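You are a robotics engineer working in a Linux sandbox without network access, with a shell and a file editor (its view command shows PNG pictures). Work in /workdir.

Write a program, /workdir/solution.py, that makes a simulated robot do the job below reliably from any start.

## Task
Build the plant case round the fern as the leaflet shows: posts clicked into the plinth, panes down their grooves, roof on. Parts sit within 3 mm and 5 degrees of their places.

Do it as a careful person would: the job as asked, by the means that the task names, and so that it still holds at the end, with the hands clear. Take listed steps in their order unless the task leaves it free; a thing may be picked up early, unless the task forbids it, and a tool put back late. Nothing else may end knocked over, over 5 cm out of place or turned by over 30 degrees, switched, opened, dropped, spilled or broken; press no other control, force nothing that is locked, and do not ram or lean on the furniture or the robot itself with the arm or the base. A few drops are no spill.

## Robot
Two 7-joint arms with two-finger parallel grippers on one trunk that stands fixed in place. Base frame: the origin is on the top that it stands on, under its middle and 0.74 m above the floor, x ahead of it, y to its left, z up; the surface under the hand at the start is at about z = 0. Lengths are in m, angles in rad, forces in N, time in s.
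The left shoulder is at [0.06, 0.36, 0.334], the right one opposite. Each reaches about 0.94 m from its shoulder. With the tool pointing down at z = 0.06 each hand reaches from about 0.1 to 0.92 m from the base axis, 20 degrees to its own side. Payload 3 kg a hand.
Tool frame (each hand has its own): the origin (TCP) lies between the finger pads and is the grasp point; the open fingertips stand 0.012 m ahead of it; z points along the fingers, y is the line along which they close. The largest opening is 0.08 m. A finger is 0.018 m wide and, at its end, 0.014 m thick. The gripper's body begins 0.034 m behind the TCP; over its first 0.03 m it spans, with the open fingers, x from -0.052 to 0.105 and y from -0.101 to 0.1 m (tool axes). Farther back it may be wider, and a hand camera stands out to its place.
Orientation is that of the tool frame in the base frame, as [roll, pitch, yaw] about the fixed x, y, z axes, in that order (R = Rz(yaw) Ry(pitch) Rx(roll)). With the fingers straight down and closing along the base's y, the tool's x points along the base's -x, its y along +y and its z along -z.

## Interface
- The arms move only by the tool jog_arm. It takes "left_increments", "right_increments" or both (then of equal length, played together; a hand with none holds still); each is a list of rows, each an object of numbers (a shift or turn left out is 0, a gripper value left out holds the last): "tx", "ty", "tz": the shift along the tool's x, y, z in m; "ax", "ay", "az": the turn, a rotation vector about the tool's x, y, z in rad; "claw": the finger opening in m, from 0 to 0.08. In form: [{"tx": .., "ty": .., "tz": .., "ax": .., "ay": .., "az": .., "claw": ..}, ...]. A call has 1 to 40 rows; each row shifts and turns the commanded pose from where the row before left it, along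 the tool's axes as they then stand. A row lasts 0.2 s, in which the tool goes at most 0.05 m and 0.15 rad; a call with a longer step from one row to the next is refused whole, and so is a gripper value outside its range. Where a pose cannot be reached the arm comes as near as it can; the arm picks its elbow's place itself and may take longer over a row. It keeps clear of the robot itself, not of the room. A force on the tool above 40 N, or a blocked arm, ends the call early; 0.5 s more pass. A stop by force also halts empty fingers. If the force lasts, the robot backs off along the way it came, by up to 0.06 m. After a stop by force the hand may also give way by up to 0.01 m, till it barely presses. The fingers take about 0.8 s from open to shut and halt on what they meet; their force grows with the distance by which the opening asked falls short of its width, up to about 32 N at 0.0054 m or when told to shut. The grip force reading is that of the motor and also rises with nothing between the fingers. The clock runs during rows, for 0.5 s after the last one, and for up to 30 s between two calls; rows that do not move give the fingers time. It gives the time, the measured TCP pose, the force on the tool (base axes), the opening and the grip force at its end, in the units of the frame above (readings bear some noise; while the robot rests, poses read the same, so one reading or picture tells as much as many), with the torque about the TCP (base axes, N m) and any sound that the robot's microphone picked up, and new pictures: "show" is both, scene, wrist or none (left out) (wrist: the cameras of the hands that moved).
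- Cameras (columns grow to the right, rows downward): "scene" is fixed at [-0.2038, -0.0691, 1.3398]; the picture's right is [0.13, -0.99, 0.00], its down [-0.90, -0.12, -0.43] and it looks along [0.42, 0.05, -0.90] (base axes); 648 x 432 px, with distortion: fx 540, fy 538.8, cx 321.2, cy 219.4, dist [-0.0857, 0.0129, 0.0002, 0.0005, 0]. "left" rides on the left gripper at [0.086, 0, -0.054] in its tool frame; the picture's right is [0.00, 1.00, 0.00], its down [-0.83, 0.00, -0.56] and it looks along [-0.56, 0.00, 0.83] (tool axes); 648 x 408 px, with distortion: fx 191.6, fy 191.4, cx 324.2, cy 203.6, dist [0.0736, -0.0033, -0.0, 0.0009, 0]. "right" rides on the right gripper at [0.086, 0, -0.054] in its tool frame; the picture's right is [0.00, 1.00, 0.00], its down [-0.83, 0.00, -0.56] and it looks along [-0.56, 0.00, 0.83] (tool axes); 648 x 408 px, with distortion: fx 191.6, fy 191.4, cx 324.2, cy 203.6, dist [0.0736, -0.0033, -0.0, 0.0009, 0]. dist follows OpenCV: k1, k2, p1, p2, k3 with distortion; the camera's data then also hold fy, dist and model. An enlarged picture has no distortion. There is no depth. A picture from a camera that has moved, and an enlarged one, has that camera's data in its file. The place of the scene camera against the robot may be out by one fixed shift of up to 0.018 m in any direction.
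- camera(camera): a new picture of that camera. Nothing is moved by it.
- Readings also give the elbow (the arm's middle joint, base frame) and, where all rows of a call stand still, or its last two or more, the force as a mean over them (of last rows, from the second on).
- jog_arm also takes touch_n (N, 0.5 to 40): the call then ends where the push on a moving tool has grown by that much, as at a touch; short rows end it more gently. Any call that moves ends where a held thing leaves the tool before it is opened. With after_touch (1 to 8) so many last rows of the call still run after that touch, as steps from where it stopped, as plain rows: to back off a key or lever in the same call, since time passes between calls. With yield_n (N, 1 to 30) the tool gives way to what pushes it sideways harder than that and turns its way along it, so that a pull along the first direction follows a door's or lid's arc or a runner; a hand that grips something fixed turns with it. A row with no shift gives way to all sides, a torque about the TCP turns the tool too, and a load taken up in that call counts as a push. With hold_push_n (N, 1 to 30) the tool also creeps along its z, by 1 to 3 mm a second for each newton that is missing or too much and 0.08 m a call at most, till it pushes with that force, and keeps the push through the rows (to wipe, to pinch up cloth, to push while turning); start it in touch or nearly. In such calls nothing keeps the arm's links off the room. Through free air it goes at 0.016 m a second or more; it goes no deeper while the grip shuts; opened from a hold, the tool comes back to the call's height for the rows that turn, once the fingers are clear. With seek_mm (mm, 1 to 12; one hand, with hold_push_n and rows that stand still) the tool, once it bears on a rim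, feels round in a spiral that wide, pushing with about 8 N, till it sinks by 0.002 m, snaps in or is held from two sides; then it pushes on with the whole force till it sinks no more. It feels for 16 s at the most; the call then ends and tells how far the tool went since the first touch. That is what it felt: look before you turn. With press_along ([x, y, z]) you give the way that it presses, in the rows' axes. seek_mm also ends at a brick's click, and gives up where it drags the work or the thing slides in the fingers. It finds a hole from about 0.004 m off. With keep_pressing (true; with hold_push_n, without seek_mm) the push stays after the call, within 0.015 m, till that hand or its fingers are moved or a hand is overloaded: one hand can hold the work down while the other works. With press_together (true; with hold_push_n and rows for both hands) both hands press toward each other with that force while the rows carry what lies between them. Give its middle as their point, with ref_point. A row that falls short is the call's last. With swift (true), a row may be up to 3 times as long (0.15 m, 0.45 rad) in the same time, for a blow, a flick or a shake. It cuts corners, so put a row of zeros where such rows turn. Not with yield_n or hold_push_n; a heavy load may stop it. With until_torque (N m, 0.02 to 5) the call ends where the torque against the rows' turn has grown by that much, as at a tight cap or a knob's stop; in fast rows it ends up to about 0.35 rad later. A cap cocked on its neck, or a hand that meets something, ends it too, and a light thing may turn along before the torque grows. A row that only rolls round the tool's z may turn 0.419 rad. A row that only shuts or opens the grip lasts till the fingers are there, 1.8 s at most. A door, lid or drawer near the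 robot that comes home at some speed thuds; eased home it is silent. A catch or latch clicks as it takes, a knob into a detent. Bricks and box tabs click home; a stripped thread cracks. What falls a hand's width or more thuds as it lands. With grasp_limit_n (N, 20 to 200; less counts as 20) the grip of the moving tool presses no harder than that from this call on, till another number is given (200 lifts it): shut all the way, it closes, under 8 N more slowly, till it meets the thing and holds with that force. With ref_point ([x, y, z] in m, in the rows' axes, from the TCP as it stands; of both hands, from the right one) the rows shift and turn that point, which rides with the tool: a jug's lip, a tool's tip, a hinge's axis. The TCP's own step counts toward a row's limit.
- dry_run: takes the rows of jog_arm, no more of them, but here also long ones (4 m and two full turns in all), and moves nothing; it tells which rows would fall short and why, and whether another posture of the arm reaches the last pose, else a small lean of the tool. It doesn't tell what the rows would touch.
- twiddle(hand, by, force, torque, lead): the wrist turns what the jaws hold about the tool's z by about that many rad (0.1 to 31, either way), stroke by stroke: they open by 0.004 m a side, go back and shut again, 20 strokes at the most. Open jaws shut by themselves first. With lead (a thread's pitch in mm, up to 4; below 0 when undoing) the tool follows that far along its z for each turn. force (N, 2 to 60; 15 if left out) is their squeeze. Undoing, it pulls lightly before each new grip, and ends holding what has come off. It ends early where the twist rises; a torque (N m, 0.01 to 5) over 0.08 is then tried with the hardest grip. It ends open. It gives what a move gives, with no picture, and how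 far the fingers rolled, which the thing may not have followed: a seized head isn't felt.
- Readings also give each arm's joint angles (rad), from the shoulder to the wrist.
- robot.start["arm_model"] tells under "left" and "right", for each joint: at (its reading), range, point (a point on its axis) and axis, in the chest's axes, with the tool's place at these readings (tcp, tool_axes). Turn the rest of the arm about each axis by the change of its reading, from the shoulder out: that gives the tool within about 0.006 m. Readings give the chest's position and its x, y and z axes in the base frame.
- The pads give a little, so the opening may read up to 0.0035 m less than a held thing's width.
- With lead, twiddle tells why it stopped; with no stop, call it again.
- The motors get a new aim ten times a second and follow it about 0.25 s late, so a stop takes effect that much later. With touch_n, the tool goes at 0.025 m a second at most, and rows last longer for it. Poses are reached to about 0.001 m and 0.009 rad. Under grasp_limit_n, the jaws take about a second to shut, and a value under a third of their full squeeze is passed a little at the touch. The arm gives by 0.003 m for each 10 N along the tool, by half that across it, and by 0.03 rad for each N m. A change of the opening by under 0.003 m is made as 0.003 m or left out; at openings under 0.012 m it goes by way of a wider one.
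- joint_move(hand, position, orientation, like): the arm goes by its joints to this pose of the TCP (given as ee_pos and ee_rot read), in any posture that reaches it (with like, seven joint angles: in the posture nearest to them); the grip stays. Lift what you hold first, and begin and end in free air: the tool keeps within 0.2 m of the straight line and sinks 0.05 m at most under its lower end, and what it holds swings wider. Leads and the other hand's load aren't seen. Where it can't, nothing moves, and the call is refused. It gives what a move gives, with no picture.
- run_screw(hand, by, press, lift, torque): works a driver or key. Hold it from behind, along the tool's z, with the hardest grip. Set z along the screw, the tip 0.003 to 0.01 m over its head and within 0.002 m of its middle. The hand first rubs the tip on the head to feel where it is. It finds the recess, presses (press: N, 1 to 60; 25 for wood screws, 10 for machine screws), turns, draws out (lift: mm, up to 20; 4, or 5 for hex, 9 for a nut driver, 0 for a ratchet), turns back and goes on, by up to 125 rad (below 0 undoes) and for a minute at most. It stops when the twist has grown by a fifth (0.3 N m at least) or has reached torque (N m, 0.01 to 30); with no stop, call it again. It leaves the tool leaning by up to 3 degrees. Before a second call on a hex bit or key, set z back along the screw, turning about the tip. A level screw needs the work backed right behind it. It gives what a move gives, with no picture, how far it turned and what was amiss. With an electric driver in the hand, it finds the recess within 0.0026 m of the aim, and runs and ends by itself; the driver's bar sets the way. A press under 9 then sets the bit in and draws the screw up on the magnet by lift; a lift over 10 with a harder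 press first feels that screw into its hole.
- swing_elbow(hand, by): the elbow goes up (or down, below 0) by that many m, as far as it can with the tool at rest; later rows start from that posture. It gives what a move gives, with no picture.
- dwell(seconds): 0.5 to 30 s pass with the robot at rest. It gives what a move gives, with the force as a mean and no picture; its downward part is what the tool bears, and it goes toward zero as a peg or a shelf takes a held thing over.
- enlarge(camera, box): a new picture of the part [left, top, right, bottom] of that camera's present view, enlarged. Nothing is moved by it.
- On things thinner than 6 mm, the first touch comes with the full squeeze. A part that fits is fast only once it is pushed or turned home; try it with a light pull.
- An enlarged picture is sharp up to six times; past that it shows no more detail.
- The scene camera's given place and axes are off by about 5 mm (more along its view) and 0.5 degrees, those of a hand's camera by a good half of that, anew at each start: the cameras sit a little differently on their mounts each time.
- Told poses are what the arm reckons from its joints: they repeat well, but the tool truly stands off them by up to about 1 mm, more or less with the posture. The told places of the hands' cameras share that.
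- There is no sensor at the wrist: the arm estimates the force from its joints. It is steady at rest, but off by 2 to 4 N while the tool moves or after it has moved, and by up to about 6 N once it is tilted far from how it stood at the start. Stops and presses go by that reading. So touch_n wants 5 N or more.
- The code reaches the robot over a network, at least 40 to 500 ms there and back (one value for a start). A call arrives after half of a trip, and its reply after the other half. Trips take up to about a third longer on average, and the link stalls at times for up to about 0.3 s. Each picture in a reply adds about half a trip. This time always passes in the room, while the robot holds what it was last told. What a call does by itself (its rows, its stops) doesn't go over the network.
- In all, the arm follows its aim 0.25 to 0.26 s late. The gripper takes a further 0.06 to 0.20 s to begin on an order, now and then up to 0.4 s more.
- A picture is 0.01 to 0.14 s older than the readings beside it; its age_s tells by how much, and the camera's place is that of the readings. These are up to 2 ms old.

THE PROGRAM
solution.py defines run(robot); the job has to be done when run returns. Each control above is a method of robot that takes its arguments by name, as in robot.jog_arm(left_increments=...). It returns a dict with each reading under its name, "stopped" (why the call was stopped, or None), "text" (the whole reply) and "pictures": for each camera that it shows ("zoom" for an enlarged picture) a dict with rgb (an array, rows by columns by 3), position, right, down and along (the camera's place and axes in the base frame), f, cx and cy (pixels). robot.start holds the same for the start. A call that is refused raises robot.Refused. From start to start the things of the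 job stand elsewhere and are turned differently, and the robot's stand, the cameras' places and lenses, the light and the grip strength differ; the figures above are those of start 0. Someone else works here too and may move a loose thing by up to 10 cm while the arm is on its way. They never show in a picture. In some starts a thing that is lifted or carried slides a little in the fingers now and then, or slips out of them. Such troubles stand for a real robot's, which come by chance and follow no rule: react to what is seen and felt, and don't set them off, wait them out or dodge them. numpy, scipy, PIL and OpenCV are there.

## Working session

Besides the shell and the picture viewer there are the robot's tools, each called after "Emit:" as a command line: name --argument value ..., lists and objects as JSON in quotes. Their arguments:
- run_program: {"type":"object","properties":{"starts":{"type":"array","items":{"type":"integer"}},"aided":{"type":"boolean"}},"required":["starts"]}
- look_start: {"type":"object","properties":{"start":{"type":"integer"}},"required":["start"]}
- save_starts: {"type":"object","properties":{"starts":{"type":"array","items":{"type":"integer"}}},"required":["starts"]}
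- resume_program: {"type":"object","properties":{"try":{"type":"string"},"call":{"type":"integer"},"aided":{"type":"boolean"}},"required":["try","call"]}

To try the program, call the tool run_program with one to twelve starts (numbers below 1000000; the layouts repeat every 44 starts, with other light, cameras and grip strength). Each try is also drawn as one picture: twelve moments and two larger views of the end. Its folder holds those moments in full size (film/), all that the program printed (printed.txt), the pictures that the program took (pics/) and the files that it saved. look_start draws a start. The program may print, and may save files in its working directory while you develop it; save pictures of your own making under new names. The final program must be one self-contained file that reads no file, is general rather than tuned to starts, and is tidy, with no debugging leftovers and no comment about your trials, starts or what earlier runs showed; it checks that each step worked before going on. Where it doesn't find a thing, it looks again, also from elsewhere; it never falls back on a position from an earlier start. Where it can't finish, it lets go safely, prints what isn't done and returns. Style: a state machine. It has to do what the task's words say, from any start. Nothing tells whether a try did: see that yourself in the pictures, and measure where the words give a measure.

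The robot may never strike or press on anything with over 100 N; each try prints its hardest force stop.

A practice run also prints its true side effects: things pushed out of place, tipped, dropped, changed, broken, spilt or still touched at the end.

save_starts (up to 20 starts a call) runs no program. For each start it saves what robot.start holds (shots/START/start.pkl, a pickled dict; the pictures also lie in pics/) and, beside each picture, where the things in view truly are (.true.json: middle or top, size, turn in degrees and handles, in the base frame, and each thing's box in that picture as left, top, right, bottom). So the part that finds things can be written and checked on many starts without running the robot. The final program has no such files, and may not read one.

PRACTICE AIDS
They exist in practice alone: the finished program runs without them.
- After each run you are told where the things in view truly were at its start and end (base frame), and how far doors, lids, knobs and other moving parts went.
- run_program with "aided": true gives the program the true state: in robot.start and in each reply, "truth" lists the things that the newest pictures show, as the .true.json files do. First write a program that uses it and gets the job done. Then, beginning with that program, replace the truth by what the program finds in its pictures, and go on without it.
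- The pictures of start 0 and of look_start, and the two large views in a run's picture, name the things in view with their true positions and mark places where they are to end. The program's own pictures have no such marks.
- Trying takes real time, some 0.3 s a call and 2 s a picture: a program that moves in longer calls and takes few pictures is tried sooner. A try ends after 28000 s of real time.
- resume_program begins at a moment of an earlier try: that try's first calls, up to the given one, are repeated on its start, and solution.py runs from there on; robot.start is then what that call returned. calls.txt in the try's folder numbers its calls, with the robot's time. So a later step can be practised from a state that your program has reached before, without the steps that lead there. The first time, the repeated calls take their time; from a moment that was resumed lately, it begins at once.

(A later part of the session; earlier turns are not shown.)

```bash
cd /workdir && sed -n 520,870p dev/m4_job.py
```

```text
    def lay_aside(self):
        """Lays the part down in such a way that it can be taken anew with a better grip."""
        kind = self.part.kind
        self.tried.clear()
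        ways = {Part(kind, pose): self.way_down(pose) for pose in self.asides(kind)}
        places = sorted((place for place in ways if np.isfinite(ways[place].cost)), key=lambda place: ways[place].cost)
        plan = places and self.plan_seating(kind, places)
        if not plan:
            return self.again("there is no place to lay the %s aside" % kind.name, self.lay_aside)
        self.put_down(ways[plan[1]])
        return self.again("the %s is laid aside for a new grip" % kind.name, self.approach)

    # ------------------------------------------------------------ passing a pane to the other hand

    def meetings(self, grips):
        """Some ways for the hands to meet: the grip, its pose on the pane, the giver's pose, and the taker's way out."""
        giver, taker, part = self.arm, self.other(self.arm), self.part
        mine, theirs = hand_balls(part.kind.opening), hand_balls(TAKER_OPENING)
        for grip, yaw in product(grips, (0, np.pi)):
            spot = upright((0, 0, 0), yaw) @ grip.pose
            tool = part.pose @ spot
            if (cdist(mine[:, :3], carry(tool, theirs[:, :3])) - mine[:, 3:] - theirs[:, 3]).min() < HANDS_APART:
                continue
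            middle, arm = carry(inverse(tool), [part.middle, -EZ * 0.1])
            outlook = frame([middle[0], np.copysign(0.11, -arm[1]), -0.07])
            turns = Rotation.random(2000, self.random).as_matrix()
            ease = turns[:, :, 2] @ giver.inward + turns @ tool[:3, 2] @ taker.inward
            for rotation in turns[np.argsort(-ease)[:100 // (len(grips) + 1)]]:
                pose = frame(MEETING + self.random.uniform(-0.04, 0.04, 3) - rotation @ part.middle, rotation)
                yield grip, spot, pose, [pose @ tool, part.kind.standoff(pose @ tool), pose @ tool @ outlook]

    def present(self):
        """Holds the pane out to the other hand: for the grip that seats it or, if that has no room, for one at its foot."""
        giver, taker, part, kind = self.arm, self.other(self.arm), self.part, self.part.kind
        self.get_clear()
        blocks = self.obstacles()
        seats = best_way(taker, kind, kind.grips[0].pose, self.seat_poses(kind), blocks, kind.rise, near=HOME)
        at_foot = [grip for grip in kind.spare_grips if grip.pose[2, 3] < 0.03]
        for grips in (kind.grips if np.isfinite(seats.cost) else [], at_foot):
            meetings = list(self.meetings(grips))
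            if meetings:
                giving = giver.postures([[kind.standoff(pose), pose] for _, _, pose, _ in meetings], blocks, tries=12)
                taking = taker.postures([way for *_, way in meetings], blocks, TAKER_OPENING, tries=12)
                costs = giving[0] + taking[0] + [grip.cost for grip, *_ in meetings]
                if np.isfinite(costs.min()):
                    break
        else:
            raise Trouble("the hands cannot meet")
        best = costs.argmin()
        TRACE('meeting', costs[best], meetings[best][1])
        self.go(giver, giving[1][best], blocks)
        taker.grip(TAKER_OPENING)
        taker.travel(taking[1][best], blocks)
        return partial(self.inspect, *meetings[best][:2])

    def inspect(self, grip, spot):
        """The other hand sees how the pane sits in the fingers, and comes up to it if it needs a new grip."""
        giver, taker, part, kind = self.arm, self.other(self.arm), self.part, self.part.kind
        if not self.holds():
            raise Trouble("the %s is no longer in the hand" % kind.name)
        part.spot_in_hand(self.look(taker), giver)
        TRACE('spotted', part.pose @ inverse(part.taken))
        views = []
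        for _ in range(2):
            views.append(self.look(taker, carry(giver.pose @ part.pose, kind.corners * 1.1)))
            part.locate_across(views, giver)
            TRACE('across', part, part.pose @ inverse(part.taken))
            if part.support < 0.25:
                part.pose = part.taken
                return self.again("the %s is hard to make out in the hand" % kind.name, self.present)
            distance, angle = gap(inverse(part.pose), inverse(part.taken))
            if self.seating and distance < 0.004 and angle < 3 * DEG and self.proved is None:
                part.pose, self.proved = part.taken, self.misses
                return self.carry_over
            tool = giver.pose @ part.pose @ spot
            giver.load = NO_LOAD
            room = taker.room_along([kind.standoff(tool), tool], self.obstacles())
            giver.carries(carry(part.pose, kind.balls))
            if room < 0 or not taker.move(kind.standoff(tool), touch_n=8):
                return self.again("the %s has to be held out in another way" % kind.name, self.present)
        return partial(self.take_over, grip, tool)

    def take_over(self, grip, tool):
        """The other hand closes on the pane; only then does the first one let go."""
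        giver, taker, kind = self.arm, self.other(self.arm), self.part.kind
        if not (any(taker.move(tool, 0.01, touch_n=6) for _ in range(2)) and grip.holds_at(taker.grip(0.0))):
            taker.grip(TAKER_OPENING)
            taker.move(kind.standoff(taker.aim), 0.02)
            return self.again("the other hand did not get hold of the %s" % kind.name, self.present)
        self.arm, self.grip, self.seating = taker, grip, grip in kind.grips
        self.note_grip(tool)
        giver.load = NO_LOAD
        giver.grip(kind.opening)
        giver.move(kind.standoff(giver.aim), 0.02, touch_n=10)
        giver.travel(PARKED, self.obstacles())
        return self.carry_over

    # ------------------------------------------------------------ seating a part

    def carry_over(self):
        """Carries the part to above a seat, and sees how it now sits in the hand. The far seats come first."""
        arm, part, kind = self.arm, self.part, self.part.kind
        if not self.seating:
            return self.present if kind in PANES else self.lay_aside
        poses = self.seat_poses(kind)
        nearness = [-3 * np.linalg.norm(pose[:2, 3] - arm.chain.points[0, :2]) for pose in poses]
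        way = best_way(arm, kind, inverse(part.pose), poses, self.obstacles(), kind.rise, nearness, tries=64, room=-0.001)
        if np.isinf(way.cost):
            raise Trouble("the %s cannot be brought to a seat" % kind.name)
        part.seat = self.open_seats(kind)[way.index]
        try:
            self.go(arm, way.posture, self.obstacles())
        except NoWay as trouble:
            self.get_clear()
            return self.again(str(trouble), self.carry_over)
        behind = [UP * rise - 0.09 * arm.ahead for rise in (0, 0.06, 0.12)]
        self.case_views = self.look_aslant(behind, self.case_corners()) if kind is FERN else []     # it hides the plinth
        self.measure_both(0.003, closely=False)
        return self.line_up

    def measure_both(self, spread, closely=True):
        """Measures the case and the held part in the same pictures."""
        arm, part, kind = self.arm, self.part, self.part.kind
        if not self.holds():
            raise Trouble("the %s is no longer in the hand" % kind.name)
        views = [self.look(arm, np.vstack([self.case_corners(), carry(arm.pose @ part.pose, kind.corners)]))]
        part.locate_in_hand(views[0])
        if closely and kind not in (FERN, ROOF):
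            ends = [(side * kind.size[0], 0, 0) for side in (-1, 1)]
            ends = np.array([carry(pose, ends) for pose in (self.over_seat(kind.depth), arm.pose @ part.pose)])
            near = ends[:, np.argmax(ends[0] @ arm.pose[:3, 0])]
            views.append(self.look(arm, np.vstack([near + 0.015 * way for way in np.vstack([np.eye(3), -np.eye(3)])])))
        case = self.plinth
        for scale in (1, 0.4):
            case = self.case(spread * scale, case.pose)
            part.doubt = part.play * scale * (0.6 if kind.slips else 0.6 + 0.4 * min(self.misses, 5))
            FIT(Fit(self.case_views + views, [case, part]).run())
        if kind is POST and part.support < 0.3 and self.misses % 12 < 8:        # then the grip is the better guide
            part.pose = part.taken
        arm.carries(carry(part.pose, kind.balls))
        TRACE('both', case, part)
        if case.support > (0.28 if closely else 0.2):
            self.plinth.pose = case.pose
        elif case.seen > 5 and not self.surveyed:
            raise Trouble("the case is not where it was seen")

    def over_seat(self, height):
        """The pose of the held part at this height over its seat."""
        seat = shifted(self.plinth.pose @ self.part.seat, UP * height)
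        return nearest_turn(self.part.kind, seat, self.arm.pose @ self.part.pose)

    def height(self):
        """How far the held part is from sitting home."""
        return (self.arm.pose @ self.part.pose - self.over_seat(0))[2, 3]

    def vantage(self):
        """The pose near the seat's mouth in which the held part is measured against it."""
        back, above = self.part.kind.vantage
        return shifted(self.over_seat(self.part.kind.depth + above), -back * self.arm.ahead)

    def line_up(self):
        """Brings the part near its seat's mouth, by sight."""
        arm, part = self.arm, self.part
        for least in (0.3, 0.36, 0.36, 0.36):       # the first view is from afar, and shows less of a pane's edges
            if part.kind in PANES and (self.misses > 3 + (self.proved or 0) or self.proved is None and part.support < least):
                return self.again("the %s may have shifted in the fingers" % part.kind.name, self.present)
            if arm.room_along([self.vantage() @ inverse(part.pose)], self.obstacles(), NO_LOAD) < TIGHT:
                raise Trouble("there is no room to line the %s up" % part.kind.name)
            if not arm.steer(part.pose, self.vantage()):
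                return self.after_touch()
            self.measure_both(0.001)
            distance, angle = gap(arm.pose @ part.pose, self.vantage())
            if distance < 0.003 and angle < 1.2 * DEG and (part.kind not in PANES or part.support > 0.36):
                break
        return self.enter

    def after_touch(self):
        """A post that touches early may have slid down in the fingers and be in its socket all the same."""
        may_be_in = self.part.kind is POST and self.height() < POST.depth + MOST_SLIDE
        return self.click if may_be_in else self.back_out

    def enter(self):
        """Feels whether the part goes into its seat's mouth; after a miss it is tried a little to one side."""
        arm, part, kind = self.arm, self.part, self.part.kind
        aside = 0.001 * np.array(FEELS[self.misses % len(FEELS)]) @ [arm.ahead, np.cross(UP, arm.ahead)]
        target = shifted(self.over_seat(kind.depth + HOVER), aside)
        if not arm.steer(part.pose, target):
            return self.after_touch()
        arm.settle(part.pose, target)
        TRACE('hover', part, (arm.pose @ part.pose - target)[:3, 3] * 1000)
        arm.lift(max(kind.depth - 0.01, -0.004) - self.height(), 0.002, touch_n=6)
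        TRACE('entered', kind.depth - self.height())
        if not self.holds():
            return self.release
        if kind is POST:
            on_rim = self.height() > kind.depth - 0.0035 and self.misses % 3 != 2
            return self.back_out if on_rim else self.click
        if kind in PANES:
            part.locate_in_hand(self.look(arm, carry(arm.pose @ part.pose, kind.corners)))
            TRACE('in mouth', part)
            if gap(arm.pose @ part.pose, self.over_seat(0))[1] > 2.5 * DEG:
                return self.back_out
        return self.lower if self.height() < kind.depth - 0.0035 else self.back_out

    def lower(self):
        """Lets the part down till it bears on its seat. Rubbing on the way may pass for a touch, so it pushes on."""
        arm, kind = self.arm, self.part.kind
        for _ in range(4):
            if self.height() > 0.008 and self.holds():
                arm.lift(0.005 - self.height(), 0.005, touch_n=12)
        for _ in range(2):
            if self.height() > 0.002 and self.holds():
                arm.lift(-min(self.height(), 0.01) - 0.004, 0.002, touch_n=7)
        TRACE('lowered', self.height())
        self.fast = self.holds() and self.height() < (0.03 if kind in PANES else kind.depth / 2)
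        return self.release if self.fast or not self.holds() else self.back_out

    def click(self):
        """Presses the post till it snaps in. If it does not, the height at which it stands tells how far it has slid."""
        arm, part = self.arm, self.part
        for force in (18, 26, 32):
            if self.fast or not self.holds():
                return self.release
            if arm.lift(-0.016, 0.002, touch_n=force):
                return self.back_out
        TRACE('pressed', self.height())
        if self.height() > POST.depth + 0.003:
            part.pose = part.taken = part.taken @ frame(UP * (POST.depth - self.height()))
        return self.back_out

    def draw_up(self, height):
        """Lifts the held part with a light pull, and tells whether it came. The first stop may be a false one."""
        goal = shifted(self.arm.aim, UP * height)
        return any(self.arm.move(goal, height / 8, touch_n=force) for force in (6, 8))

    def back_out(self):
        """Draws the part up for a new try. One that is fast is let go and looked at; so is the fern, which hides its foot."""
        kind = self.part.kind
        self.misses += 1
        if self.fast or (kind is FERN and self.misses > 2):
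            return self.release
        rise = max(0.004, kind.depth + kind.vantage[1] - 0.005 - self.height())
        self.fast = not (self.draw_up(0.008) and self.draw_up(rise))
        if self.fast:
            return self.release
        if self.misses % 6 == 0:
            raise Trouble("the %s does not go in" % kind.name)
        return self.line_up

    def let_go(self):
        arm, part = self.arm, self.part
        part.pose, part.held, arm.load = arm.pose @ part.pose, False, NO_LOAD
        arm.grip(part.kind.opening)
        arm.move(part.kind.standoff(arm.aim), 0.02)

    def release(self):
        self.let_go()
        return self.check

    def sits_well(self, part, aslant):
        """Measures the part against its seat in new pictures."""
        arm, kind = self.arm, part.kind
        part.pose = nearest_turn(kind, self.plinth.pose @ part.seat, part.pose)
        both = np.vstack([self.case_corners(), carry(part.pose, kind.corners)])
        views = self.look_sideways(both) if aslant else []
        views += [self.look(arm, both), self.look(arm, carry(part.pose, kind.corners))]
        if kind is FERN and not self.fast:
            part.locate(views, part.guesses())
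        for scale in (1, 0.4):
            case = self.case(0.002 * scale)
            part.doubt = scale * doubt(0.001, 0.002, 1 if kind in (FERN, ROOF) else 0.4, 0 if kind is FERN else 0.7)
            FIT(Fit(views, [case, part]).run())
            self.plinth.pose = case.pose
        seat = nearest_turn(kind, case.pose @ part.seat, part.pose)
        distance, angle = gap(part.pose, seat)
        TRACE('check', case, part, inverse(seat) @ part.pose)
        home = self.fast if kind is POST else distance < 0.003 and angle < (2.5 if kind is ROOF else 4) * DEG
        return home and part.support > 0.3

    def check(self):
        """Looks whether the part sits in its seat: from where the hand is and, in doubt, from the side as well."""
        part, self.part = self.part, None
        if part.kind is not FERN and self.sits_well(part, aslant=False) or self.sits_well(part, aslant=True):
            self.built.append(part)
            self.tried.clear()
            self.troubles = 0
            return self.approach
        if part.support < 0.3:
            raise Trouble("the %s is not to be seen in its seat" % part.kind.name)
        self.loose.append(part)
        return self.again("the %s does not sit well" % part.kind.name, self.approach)

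    # ------------------------------------------------------------ trouble and the end

    def rise_or_sink(self, heights, step, touch):
        """Moves the hand up or down by the first of the heights for which it has room."""
        arm, blocks = self.arm, self.obstacles(self.part)
        room = min(0.0, arm.room_along([arm.pose], blocks, NO_LOAD)) + TIGHT
        for height in heights:
            if arm.room_along([shifted(arm.pose, UP * height)], blocks, NO_LOAD) > room:
                return arm.lift(height, step, touch_n=touch)

    def get_clear(self):
        """Eases down what has slipped and still hangs in the fingers, opens them, and draws the hand up."""
        arm, part = self.arm, self.part
        if part and not self.holds():
            if part.held and arm.opening > 0.6 * self.width:
                self.rise_or_sink((-0.16, -0.12, -0.08, -0.06, -0.04, -0.02), 0.005, 5)
            part.held, arm.load = False, NO_LOAD
            arm.grip(max(arm.opening, part.kind.opening))
        left = (0.42 if self.holds() else 0.34) - arm.pose[2, 3]
        self.rise_or_sink([height for height in (left, 0.1, 0.05) if 0 < height <= left], 0.02, 12)

    def recover(self):
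        if self.holds() and self.fast:
            return self.release
        if self.arm:
            self.get_clear()
            if self.arm.pose[2, 3] < 0.3:
                self.arm.travel(PARKED, self.obstacles())
        return self.survey

    def give_up(self):
        """Puts a held part back where it was taken from, and draws the hands away."""
        print("not done:", ", ".join(kind.name for kind in KINDS for _ in self.open_seats(kind)))
        if self.arm:
            with suppress(Trouble, self.robot.Refused):
                if self.holds() and self.fast:
                    self.let_go()
                self.get_clear()
                if self.holds():
                    self.put_down(self.way_down(self.part.origin))
            with suppress(Trouble, self.robot.Refused):
                if self.holds():
                    self.arm.lift(-self.arm.pose[2, 3], 0.01, touch_n=8)
                    self.let_go()
                self.arm.travel(PARKED, self.obstacles())

    def finish(self):
        self.arm.travel(PARKED, self.obstacles())
        print("the case is built")


def run(robot):
    Job(robot).run()
```

```bash
cd /workdir && cat dev/m3_parts.py
```

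```text
# ---------------------------------------------------------------- the parts

@dataclass(eq=False)
class Grip:
    pose: np.ndarray    # of the tool, in the part's frame
    width: float        # of what the fingers hold
    cost: float = 0.0
    squeeze: float = 200
    skew: float = 0.0   # the hand comes turned by this much, and the closing fingers turn the part
    play: tuple = None  # if it is not the usual one for the part
    pinch: bool = False     # the fingertips rest on the part as they close
    opening: float = None   # of the fingers on their way to it, if it is not the usual one

    @property
    def open_pose(self):
        return self.pose @ upright((0, 0, 0), self.skew * DEG)

    def holds_at(self, opening):
        return abs(opening - self.width) <= min(0.003, 0.6 * self.width)


@dataclass(eq=False)
class Kind:
    """A kind of part. Its frame has the origin under its middle and z along its height."""
    name: str
    shape: Shape
    tiers: list         # boxes that cover it, the widest first: half length, half width, height
    period: int         # degrees about z after which it is the same again
    marks: np.ndarray
    rests: list         # the ways in which it may stand
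    least_merit: float  # of its colours' score times its edges' support, seen from afar
    grips: list
    opening: float      # of the fingers round it
    seats: list         # in the plinth's frame
    depth: float        # how far it sinks into a seat
    rise: float         # how far over a seat it is brought at first
    vantage: tuple = (0.0, 0.006)       # how far back from a seat's mouth, and how far over it, both are seen well
    play: tuple = (2, 0.4, 2, 0.7, 3, 0.7)      # doubt of how it sits in the fingers: mm and degrees, in the tool's axes
    slips: list = ()            # the swings (degrees) and slides between the pads that the hand's camera can tell apart
    falls: list = ()            # the ways in which it may lie after a fall
    spare_grips: list = ()      # grips with which it can only be laid aside, or passed to the other hand
    slant: float = 0.55         # the sine of the steepest line along which the fingers may close on it

    @property
    def size(self):
        return np.max(self.tiers, 0)

    @property
    def corners(self):
        x, y, z = self.size
        return np.array(list(product((-x, x), (-y, y), (0, z))))

    @property
    def balls(self):
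        """Middles of balls of BALL radius that fill it."""
        halves = np.maximum(self.size * [1, 1, 0.5] - 0.01, 0)
        spans = [np.linspace(-half, half, 1 + int(np.ceil(half / 0.014))) for half in halves]
        return np.array(list(product(*spans))) + UP * self.size[2] / 2

    def standoff(self, tool):
        """From where the hand comes to a grip, and where it goes from it: from the side if it lies that flat."""
        if self in PANES:
            return tool @ frame(-EZ * 0.07)
        return tool @ frame(-EZ * 0.06) if lean_of(tool) < 125 * DEG else shifted(tool, UP * 0.07)

    def hand_fits(self, tool, blocks, opening=None):
        """Whether the hand has room at a pose, with its fingers closing level enough and not pointing up."""
        balls = hand_balls(opening or self.opening)
        return (tool[2, 2] < 0.1 and abs(tool[2, 1]) < self.slant
                and (block_distance(carry(tool, balls[:, :3]), blocks) - balls[:, 3]).min() > -0.002)


LYING = turn(EY * 90 * DEG)
FERN = Kind(
    "fern", fern_shape(), [(0.0275, 0.0275, 0.051), (0.0245, 0.0245, 0.101)], 15, FERN_MARKS,
    rests=[frame(UP * 0.004), frame(UP * PLINTH_TOP)] + turned(frame(UP * 0.028, LYING), 360, 15), least_merit=0.09,
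    grips=[Grip(hand_down(UP * 0.042, 0, tilt * DEG), 0.0542, cost, 20) for tilt, cost in ((65, 0.0), (61, 1.5), (72, 2.0))]
    + [Grip(hand_down(UP * height, 0, tilt * DEG), 0.049, 12, 20)
       for height, tilt in ((0.076, 0), (0.081, 22), (0.083, 42))],
    opening=0.074, seats=[frame(UP * PLINTH_TOP)], depth=0.0076, rise=0.075, play=(0.03, 0.01, 0.03, 0.01, 0.05, 0.01),
    spare_grips=[Grip(hand_down(UP * height, 0, tilt * DEG) @ upright(-EZ * back, roll), width, cost)
                 for height, tilt, back, width, cost in ((0.042, 100, 0, 0.0542, 0), (0.02, 100, 0, 0.0495, 1),
                                                         (0.02, 128, 0, 0.0495, 1), (0.042, 90, 0.007, 0.0542, 3))
                 for roll in (0, np.pi)])


def lying_grip(height, tilt, cost, skew=0.0, spare=0.002, opening=None):
    """A grip on a lying post that keeps the fingertips off the bench."""
    back = 0.012 * abs(np.sin(tilt * DEG)) + 0.009 * abs(np.cos(tilt * DEG)) - 0.009 + spare
    pose = hand_down([np.sign(tilt) * back, 0, height], 0, tilt * DEG)
    return Grip(pose, 0.018, cost, skew=skew, play=(0.25, 0.6, 0.25, 0.8, 0.1, 0.8), opening=opening)


FLAT_GRIP = lying_grip(0.126, -45, 8)
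POST = Kind(
    "post", post_shape(), [(0.009, 0.009, POST_HEIGHT)], 90, POST_MARKS, rests=[frame(UP * 0.01)], least_merit=0.2,
    grips=[Grip(hand_down(UP * height, 0, tilt * DEG), 0.018, cost) for height, tilt, cost in (
        (0.122, 0, 0.5), (0.122, 20, 0), (0.124, 40, 0.5), (0.135, 25, 3), (0.135, 45, 3.5), (0.124, -25, 4))]
    + [FLAT_GRIP, lying_grip(0.11, -52, 9)],
    opening=0.04, seats=[frame([*SOCKET * corner, PLINTH_TOP - PEG_HEIGHT]) for corner in CORNERS], depth=PEG_HEIGHT, rise=0.17,
    play=(0.25, 0.6, 0.25, 0.8, 1.3, 0.8),
    falls=[rest for height in (0.012, 0.025) for rest in turned(frame([-0.08, 0, height], LYING), 180, 4)],
    spare_grips=[lying_grip(height, tilt, 30 * abs(height - 0.08) + 300 * spare + cost, skew, spare, opening)
                 for spare, (skew, opening, cost), height, tilt in product(
                     (0.002, 0.008), ((0, None, 0), (0, 0.026, 3), (-28, None, 3.5), (28, None, 3.5)),
                     (0.08, 0.125, 0.028), (-90, 90))])


def rail_grips(half):
    """A pane's rail stands a little proud of the glass, so the fingertips can pinch it on a pane that lies."""
    return [Grip(frame([share * (half - 0.022), 0.015, 0.124], np.c_[side * EX, side * EZ, -EY] @ turn(EY * tilt * DEG)),
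                 0.013, 3 + 2 * abs(share) + abs(tilt) / 4, pinch=True)
            for tilt, share, side in product((0, -25, 25), (0, -0.5, 0.5, -1, 1), (-1, 1))]


def face_grips(half):
    """Grips on a pane's faces, from all round: each at the corner or along the edge that it comes to first."""
    reach = np.array([half, 0, PANE_HEIGHT / 2]) - [0.018, 0, 0.018]
    tools = [(hand_down(UP * PANE_HEIGHT / 2 + reach * spot, 0, tilt * DEG), np.array(spot))
             for tilt, spot in product(range(0, 360, 30), product((-1, 0, 1), [0], (-1, 0, 1)))]
    return [Grip(tool, 0.006, np.abs(spot).sum()) for tool, spot in tools if -spot @ tool[:3, 2] > np.abs(tool[:3, 2]).sum() - 0.01]


LONG_PANE, SHORT_PANE = (Kind(
    name, pane_shape(half), [(half, 0.004, PANE_HEIGHT)], 180, pane_marks(half),
    rests=turned(frame(UP * BOARD), 180, 5), least_merit=0.15,
    grips=[Grip(hand_down([0.0545 - half, 0, 0.107]), 0.004)],      # under the rail, where the camera sees the pane's end
    opening=0.024, seats=[upright((side * x, side * y, PLINTH_TOP), yaw) for side in (1, -1)],
    depth=POST_HEIGHT - PEG_HEIGHT, rise=0.18, vantage=(0.009, 0.015), slips=[(swing, 0) for swing in range(-32, 33, 8)],
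    falls=turned(frame(UP * BOARD), 180, 5), spare_grips=rail_grips(half) + face_grips(half), slant=0.75)
    for name, half, x, y, yaw in (("long pane", 0.0745, 0, SOCKET[1], 0), ("short pane", 0.0545, SOCKET[0], 0, 90 * DEG)))
ROOF = Kind(
    "roof", roof_shape(),
    [(0.094 - 0.0125 * k, 0.074 - 0.014 * k, 0.018 + 0.008 * k) for k in range(5)] + [(0.012, 0.012, 0.076)],
    180, ROOF_MARKS,
    rests=turned(frame(UP * BOARD), 180, 4), least_merit=0.15,
    grips=[Grip(hand_down(UP * 0.065, yaw * DEG), 0.022, cost)      # the camera best sees past its long side
           for yaw, cost in ((90, 0), (50, 6), (130, 6), (0, 8))],
    opening=0.05, seats=[frame(UP * POST_HEIGHT)], depth=0.007, rise=0.052, vantage=(0.035, 0.015),
    slips=[(0, 0), (-7, 0), (7, 0), (0, 0.006), (0, 0.012)], falls=turned(frame(UP * 0.154), 180, 4))
PANES = (LONG_PANE, SHORT_PANE)
FLAT_PANE = [rest for z in (0.004, 0.012, 0.02) for rest in turned(frame([0, PANE_HEIGHT / 2, z], turn(EX * 90 * DEG)), 180, 5)]
RACKS = {(POST,): ((0.02, 0.035), 0.027), PANES: ((0.015, 0.042), 0.037)}      # round each part: half sizes, height
BOARD_HALF = (0.16, 0.15)
BOARD_BEYOND = {(POST,): 0.105, PANES: -0.0365}     # how far a board's middle lies beyond the middle of the row on it
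KINDS = [FERN, POST, LONG_PANE, SHORT_PANE, ROOF]       # in the leaflet's order


def room_taken(kind, pose, margin=0.0):
    """Upright blocks that cover a part."""
    level = upright(pose[:3, 3] * [1, 1, 0], np.arctan2(*pose[1::-1, np.argmin(np.abs(pose[2, ::2])) * 2]))
    blocks = []
    for x, y, z in kind.tiers:
        corners = carry(inverse(level) @ pose, list(product((-x, x), (-y, y), (0, z))))
        low, high = corners.min(0), corners.max(0)
        blocks.append(block(level @ frame((low + high) / 2), (high - low)[:2] / 2, high[2], radius=margin))
    return blocks


def row_frame(row):
    """Level axes in the middle of a row of parts, along and across it, with x more or less ahead."""
    middles = np.array([part.middle for part in row])
    along = np.linalg.svd(middles - middles.mean(0))[2][0]
    return upright(middles.mean(0), wrap(np.arctan2(along[1], along[0]), 90 * DEG))


def doubt(across, up, lean, spin):
    return np.array([across, across, up, lean * DEG, lean * DEG, spin * DEG])


def nearest_turn(kind, pose, like):
    """Of the poses in which the part looks as it does at this one, the one that is nearest to another."""
    twist = yaw_of(inverse(pose) @ like)
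    return pose @ upright((0, 0, 0), twist if kind is FERN else twist - wrap(twist, kind.period * DEG))


def lying_post(foot, axis, like):
    side = unit(np.cross(UP, axis))
    return nearest_turn(POST, frame(foot, np.c_[np.cross(side, axis), side, axis]), like)


@dataclass
class Way:
    """How the hand gets to a part at a pose, and away with it; or back the other way."""
    cost: float
    index: int = 0              # which of the poses it serves
    pose: np.ndarray = None     # of the part, turned as the grip needs it
    posture: np.ndarray = None  # where the way begins


LIFT = 0.05     # a part is drawn up this far from where it was taken
SPREAD = 0.056  # of the fingers that drag a part; standing apart, they can turn it too


def best_way(arm, kind, grip, poses, blocks, rise=None, extra=None, lift=LIFT, opening=None, **how):
    """The cheapest way for an arm to take a part from one of the poses or, from a rise above it, to put it there."""
    options = [(k, pose @ upright((0, 0, 0), yaw * DEG)) for k, pose in enumerate(poses) for yaw in range(0, 360, kind.period)]
    options = [(k, pose) for k, pose in options if kind.hand_fits(pose @ grip, blocks, opening)]
    if not options:
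        return Way(np.inf)
    ways = [[shifted(pose @ grip, UP * (rise or lift)), pose @ grip, kind.standoff(pose @ grip)] for _, pose in options]
    costs, postures = arm.postures([way[::-1] for way in ways] if rise else ways, blocks, opening or kind.opening, NO_LOAD, **how)
    costs += [10 * abs(way[1][2, 1]) + (extra[k] if extra else 0) for way, (k, _) in zip(ways, options)]
    best = np.argmin(costs)
    return Way(costs[best], *options[best], postures[best])


class Part(Body):
    def __init__(self, kind, pose):
        super().__init__(kind.shape, pose)
        self.kind, self.seat, self.origin = kind, None, pose
        self.floors = (0, BOARD)        # the heights of what may be under it
        self.flat = False       # it lies with its whole length on a level surface
        self.taken = None       # its pose in the hand, by the grip and by what was felt since
        self.play = None        # the doubt of that

    @property
    def middle(self):
        return carry(self.pose, UP * self.kind.size[2] / 2)

    @property
    def lies(self):
        return lean_of(self.pose) > 30 * DEG

    @property
    def askew(self):
        """It lies, or is a pane that does not stand straight."""
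        return lean_of(self.pose) > (2.5 if self.kind in PANES else 30) * DEG

    @property
    def fallen(self):
        return lean_of(self.origin) > 30 * DEG

    @property
    def may_lean(self):
        """A fern on the plinth may stand with one edge on the ring."""
        return self.kind is FERN and not self.lies and self.pose[2, 3] > 0.015

    @property
    def surroundings(self):
        return carry(self.pose, self.kind.corners * [1.2, 1.2, 1 + 0.3 * self.lies] - UP * 0.015 * self.lies)

    def has_room_for(self, grip, blocks):
        return any(self.kind.hand_fits(self.pose @ upright((0, 0, 0), yaw * DEG) @ grip.open_pose, blocks, grip.opening)
                   for yaw in range(0, 360, self.kind.period))

    def from_above(self):
        """Poses of the hand with both fingertips just over the lying part."""
        balls, own = hand_balls(SPREAD), room_taken(self.kind, frame())
        heading = np.arctan2(*self.pose[1::-1, 2])
        for x, z, yaw, tilt in product((0, -0.3, 0.3) if self.kind in PANES else [0], (0.53, 0.33, 0.68), range(0, 360, 45),
                                       (0, 25, -25)):
            spot = carry(self.pose, self.kind.size * [x, 0, z]) + UP * (0.02 + self.kind.size[1])
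            start = hand_down(spot, heading + yaw * DEG, tilt * DEG)
            gaps = block_distance(carry(inverse(self.pose) @ start, balls[:, :3]), own) - balls[:, 3]
            if gaps.min() > -0.002 and gaps[:2].max() < 0.011:
                yield start

    def square_up(self):
        """A lying post has two faces upright, and one that lies flat is level."""
        axis = unit(self.pose[:3, 2] * [1, 1, not self.flat])
        self.pose = lying_post(self.middle - axis * POST_HEIGHT / 2, axis, self.pose)

    def guesses(self):
        """The poses in which it would look much the same from afar."""
        if self.may_lean:
            leans = [frame(rotation=turn(15 * DEG * np.array(axis))) for axis in round_about(1, 0)]
            return [self.pose] + [self.pose @ frame(UP * 0.04) @ lean @ frame(-UP * 0.037) for lean in leans]
        if self.kind in PANES and self.askew:
            return [self.pose, self.pose @ frame(UP * PANE_HEIGHT, turn(EY * np.pi))]
        if self.kind is not POST or self.lies:
            return [self.pose]
        return [self.pose @ upright((0, 0, 0), twist * DEG) for twist in (0, -30, 30)]

    def locate(self, views, guesses, others=(), scales=(1, 0.4)):
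        """Fits the loose part to the views, from the best of the guesses."""
        kind = self.kind
        if kind is POST and self.lies:
            guesses, spread = self.along_green(views), doubt(0.002, 0.0012, 1, 1.5)
        elif self.askew:
            spread = doubt(0.004, 0.004, 6, 5)
        elif kind in (FERN, ROOF):
            spread = doubt(0.004, 0.004, 4 if self.may_lean else 1.5, 0 if kind is FERN else 5)
        else:
            spread = doubt(0.004, 0.0015, 0.7, 10 if kind is POST else 5)
        shape = pane_shape(kind.size[0], foot=True) if kind in PANES and self.askew else kind.shape
        bodies = [Body(shape, guess) for guess in guesses]
        for body, scale in product(bodies, scales):
            body.doubt = scale * spread
            FIT(Fit(views, [body], others).run())
        best = max(bodies, key=lambda body: body.support)
        self.pose, self.support = nearest_turn(kind, best.pose, self.pose), best.support
        if kind is POST and self.lies:
            ends = [self.pose, self.pose @ frame(UP * (POST_HEIGHT + PEG_HEIGHT), turn(EY * np.pi))]
            self.pose = max(ends, key=lambda pose: self.peg_evidence(views, pose))

    def along_green(self, views):
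        """Poses of a lying post, free or level on some floor, that cover its green; edges may be a rack's or a shadow's."""
        greens = [cv2.GaussianBlur(colour_layers(view)[..., GREEN], (0, 0), 1) for view in views]
        along, aside, weight = POST_OUTLINE.T[..., None]
        random, poses = np.random.default_rng(0), []
        for floor in (None, *self.floors):
            best = np.r_[carry(self.pose, UP * GREEN_MIDDLE), self.pose[:3, 2]][None]
            for size in np.geomspace(1, 0.1, 8):
                tries = np.repeat(best, 600 // len(best), 0) + random.normal(size=(600, 6)) * size * ([0.006] * 3 + [0.08] * 3)
                if floor is not None:
                    tries[:, [2, 5]] = floor + 0.009, 0
                middles, axes, score = tries[:, None, :3], unit(tries[:, None, 3:]), 0
                for view, green in zip(views, greens):
                    points = middles + along * axes + aside * unit(np.cross(axes, middles - view.camera[:3, 3]))
                    score += pick_pixels(green, view.pixels(carry(inverse(view.camera), points))) @ weight[:, 0]
                best = tries[np.argsort(-score)[:20]]
            middle, axis = np.split(best.mean(0), 2)
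            poses.append(lying_post(middle - unit(axis) * GREEN_MIDDLE, unit(axis), self.pose))
        return [pose for pose in poses if gap(pose, poses[0])[0] < 0.025]

    def peg_evidence(self, views, pose):
        """Only its peg tells one end of a post from the other."""
        peg = Body(peg_shape(), pose, doubt(0.0003, 0.0003, 0.3, 0.3))
        peg.shape.edges = peg.shape.edges[peg.shape.edges[..., 2].min(1) < 0.001]
        Fit(views, [peg], [Body(self.shape, pose)]).run()
        return peg.seen * (peg.support - 0.2)

    def spot_in_hand(self, view, holder):
        """Finds a held pane by its green frame in a view of the other hand, however far it has swung and slid."""
        marks = frame_marks(self.kind.size[0])
        swung = [frame(rotation=turn(EY * swing * DEG)) @ self.taken for swing in range(-60, 61, 3)]
        slides = np.array(list(product(np.arange(-0.07, 0.07, 0.004), [0], np.arange(-0.02, 0.04, 0.004))))
        points = np.array([carry(pose, marks[:, :3]) + slides[:, None] for pose in swung])
        pixels = view.pixels(carry(inverse(view.camera) @ holder.pose, points)).reshape(-1, len(marks), 2)
        scores = pick_pixels(cv2.GaussianBlur(colour_layers(view)[..., GREEN], (0, 0), 1.2), pixels) @ marks[:, 4]
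        swing, slide = divmod(scores.argmax(), len(slides))
        self.pose = shifted(swung[swing], slides[slide])

    def locate_across(self, views, holder):
        """Fits a held pane to views of the other hand."""
        body = Body(pane_shape(self.kind.size[0], foot=True), holder.pose @ self.pose)
        for scale in (1, 0.4):
            body.doubt = scale * doubt(0.0025, 0.0025, 2, 2)
            FIT(Fit(views, [body], [Body(gripper_shape(holder.opening), holder.pose)]).run())
        self.pose, self.support = inverse(holder.pose) @ body.pose, body.support

    def locate_in_hand(self, view):
        """Fits the held part to a view. Between the pads it may have slid down or swung, but no more than that."""
        if not self.kind.slips:
            self.pose = self.taken
            return
        change = self.pose @ inverse(self.taken)
        guesses = [frame(change[:3, 3] * [1, 0, 1], turn(EY * turn_of(change[:3, :3])[1])) @ self.taken]
        guesses += [frame(rotation=turn(EY * swing * DEG)) @ self.taken @ frame(-UP * slide) for swing, slide in self.kind.slips]
        bodies = [Body(self.shape, guess, self.play, held=True) for guess in guesses]
        for body in bodies:
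            Fit([view], [body]).run()
        bodies[0].support += 0.02
        self.pose = max(bodies, key=lambda body: body.support).pose
```

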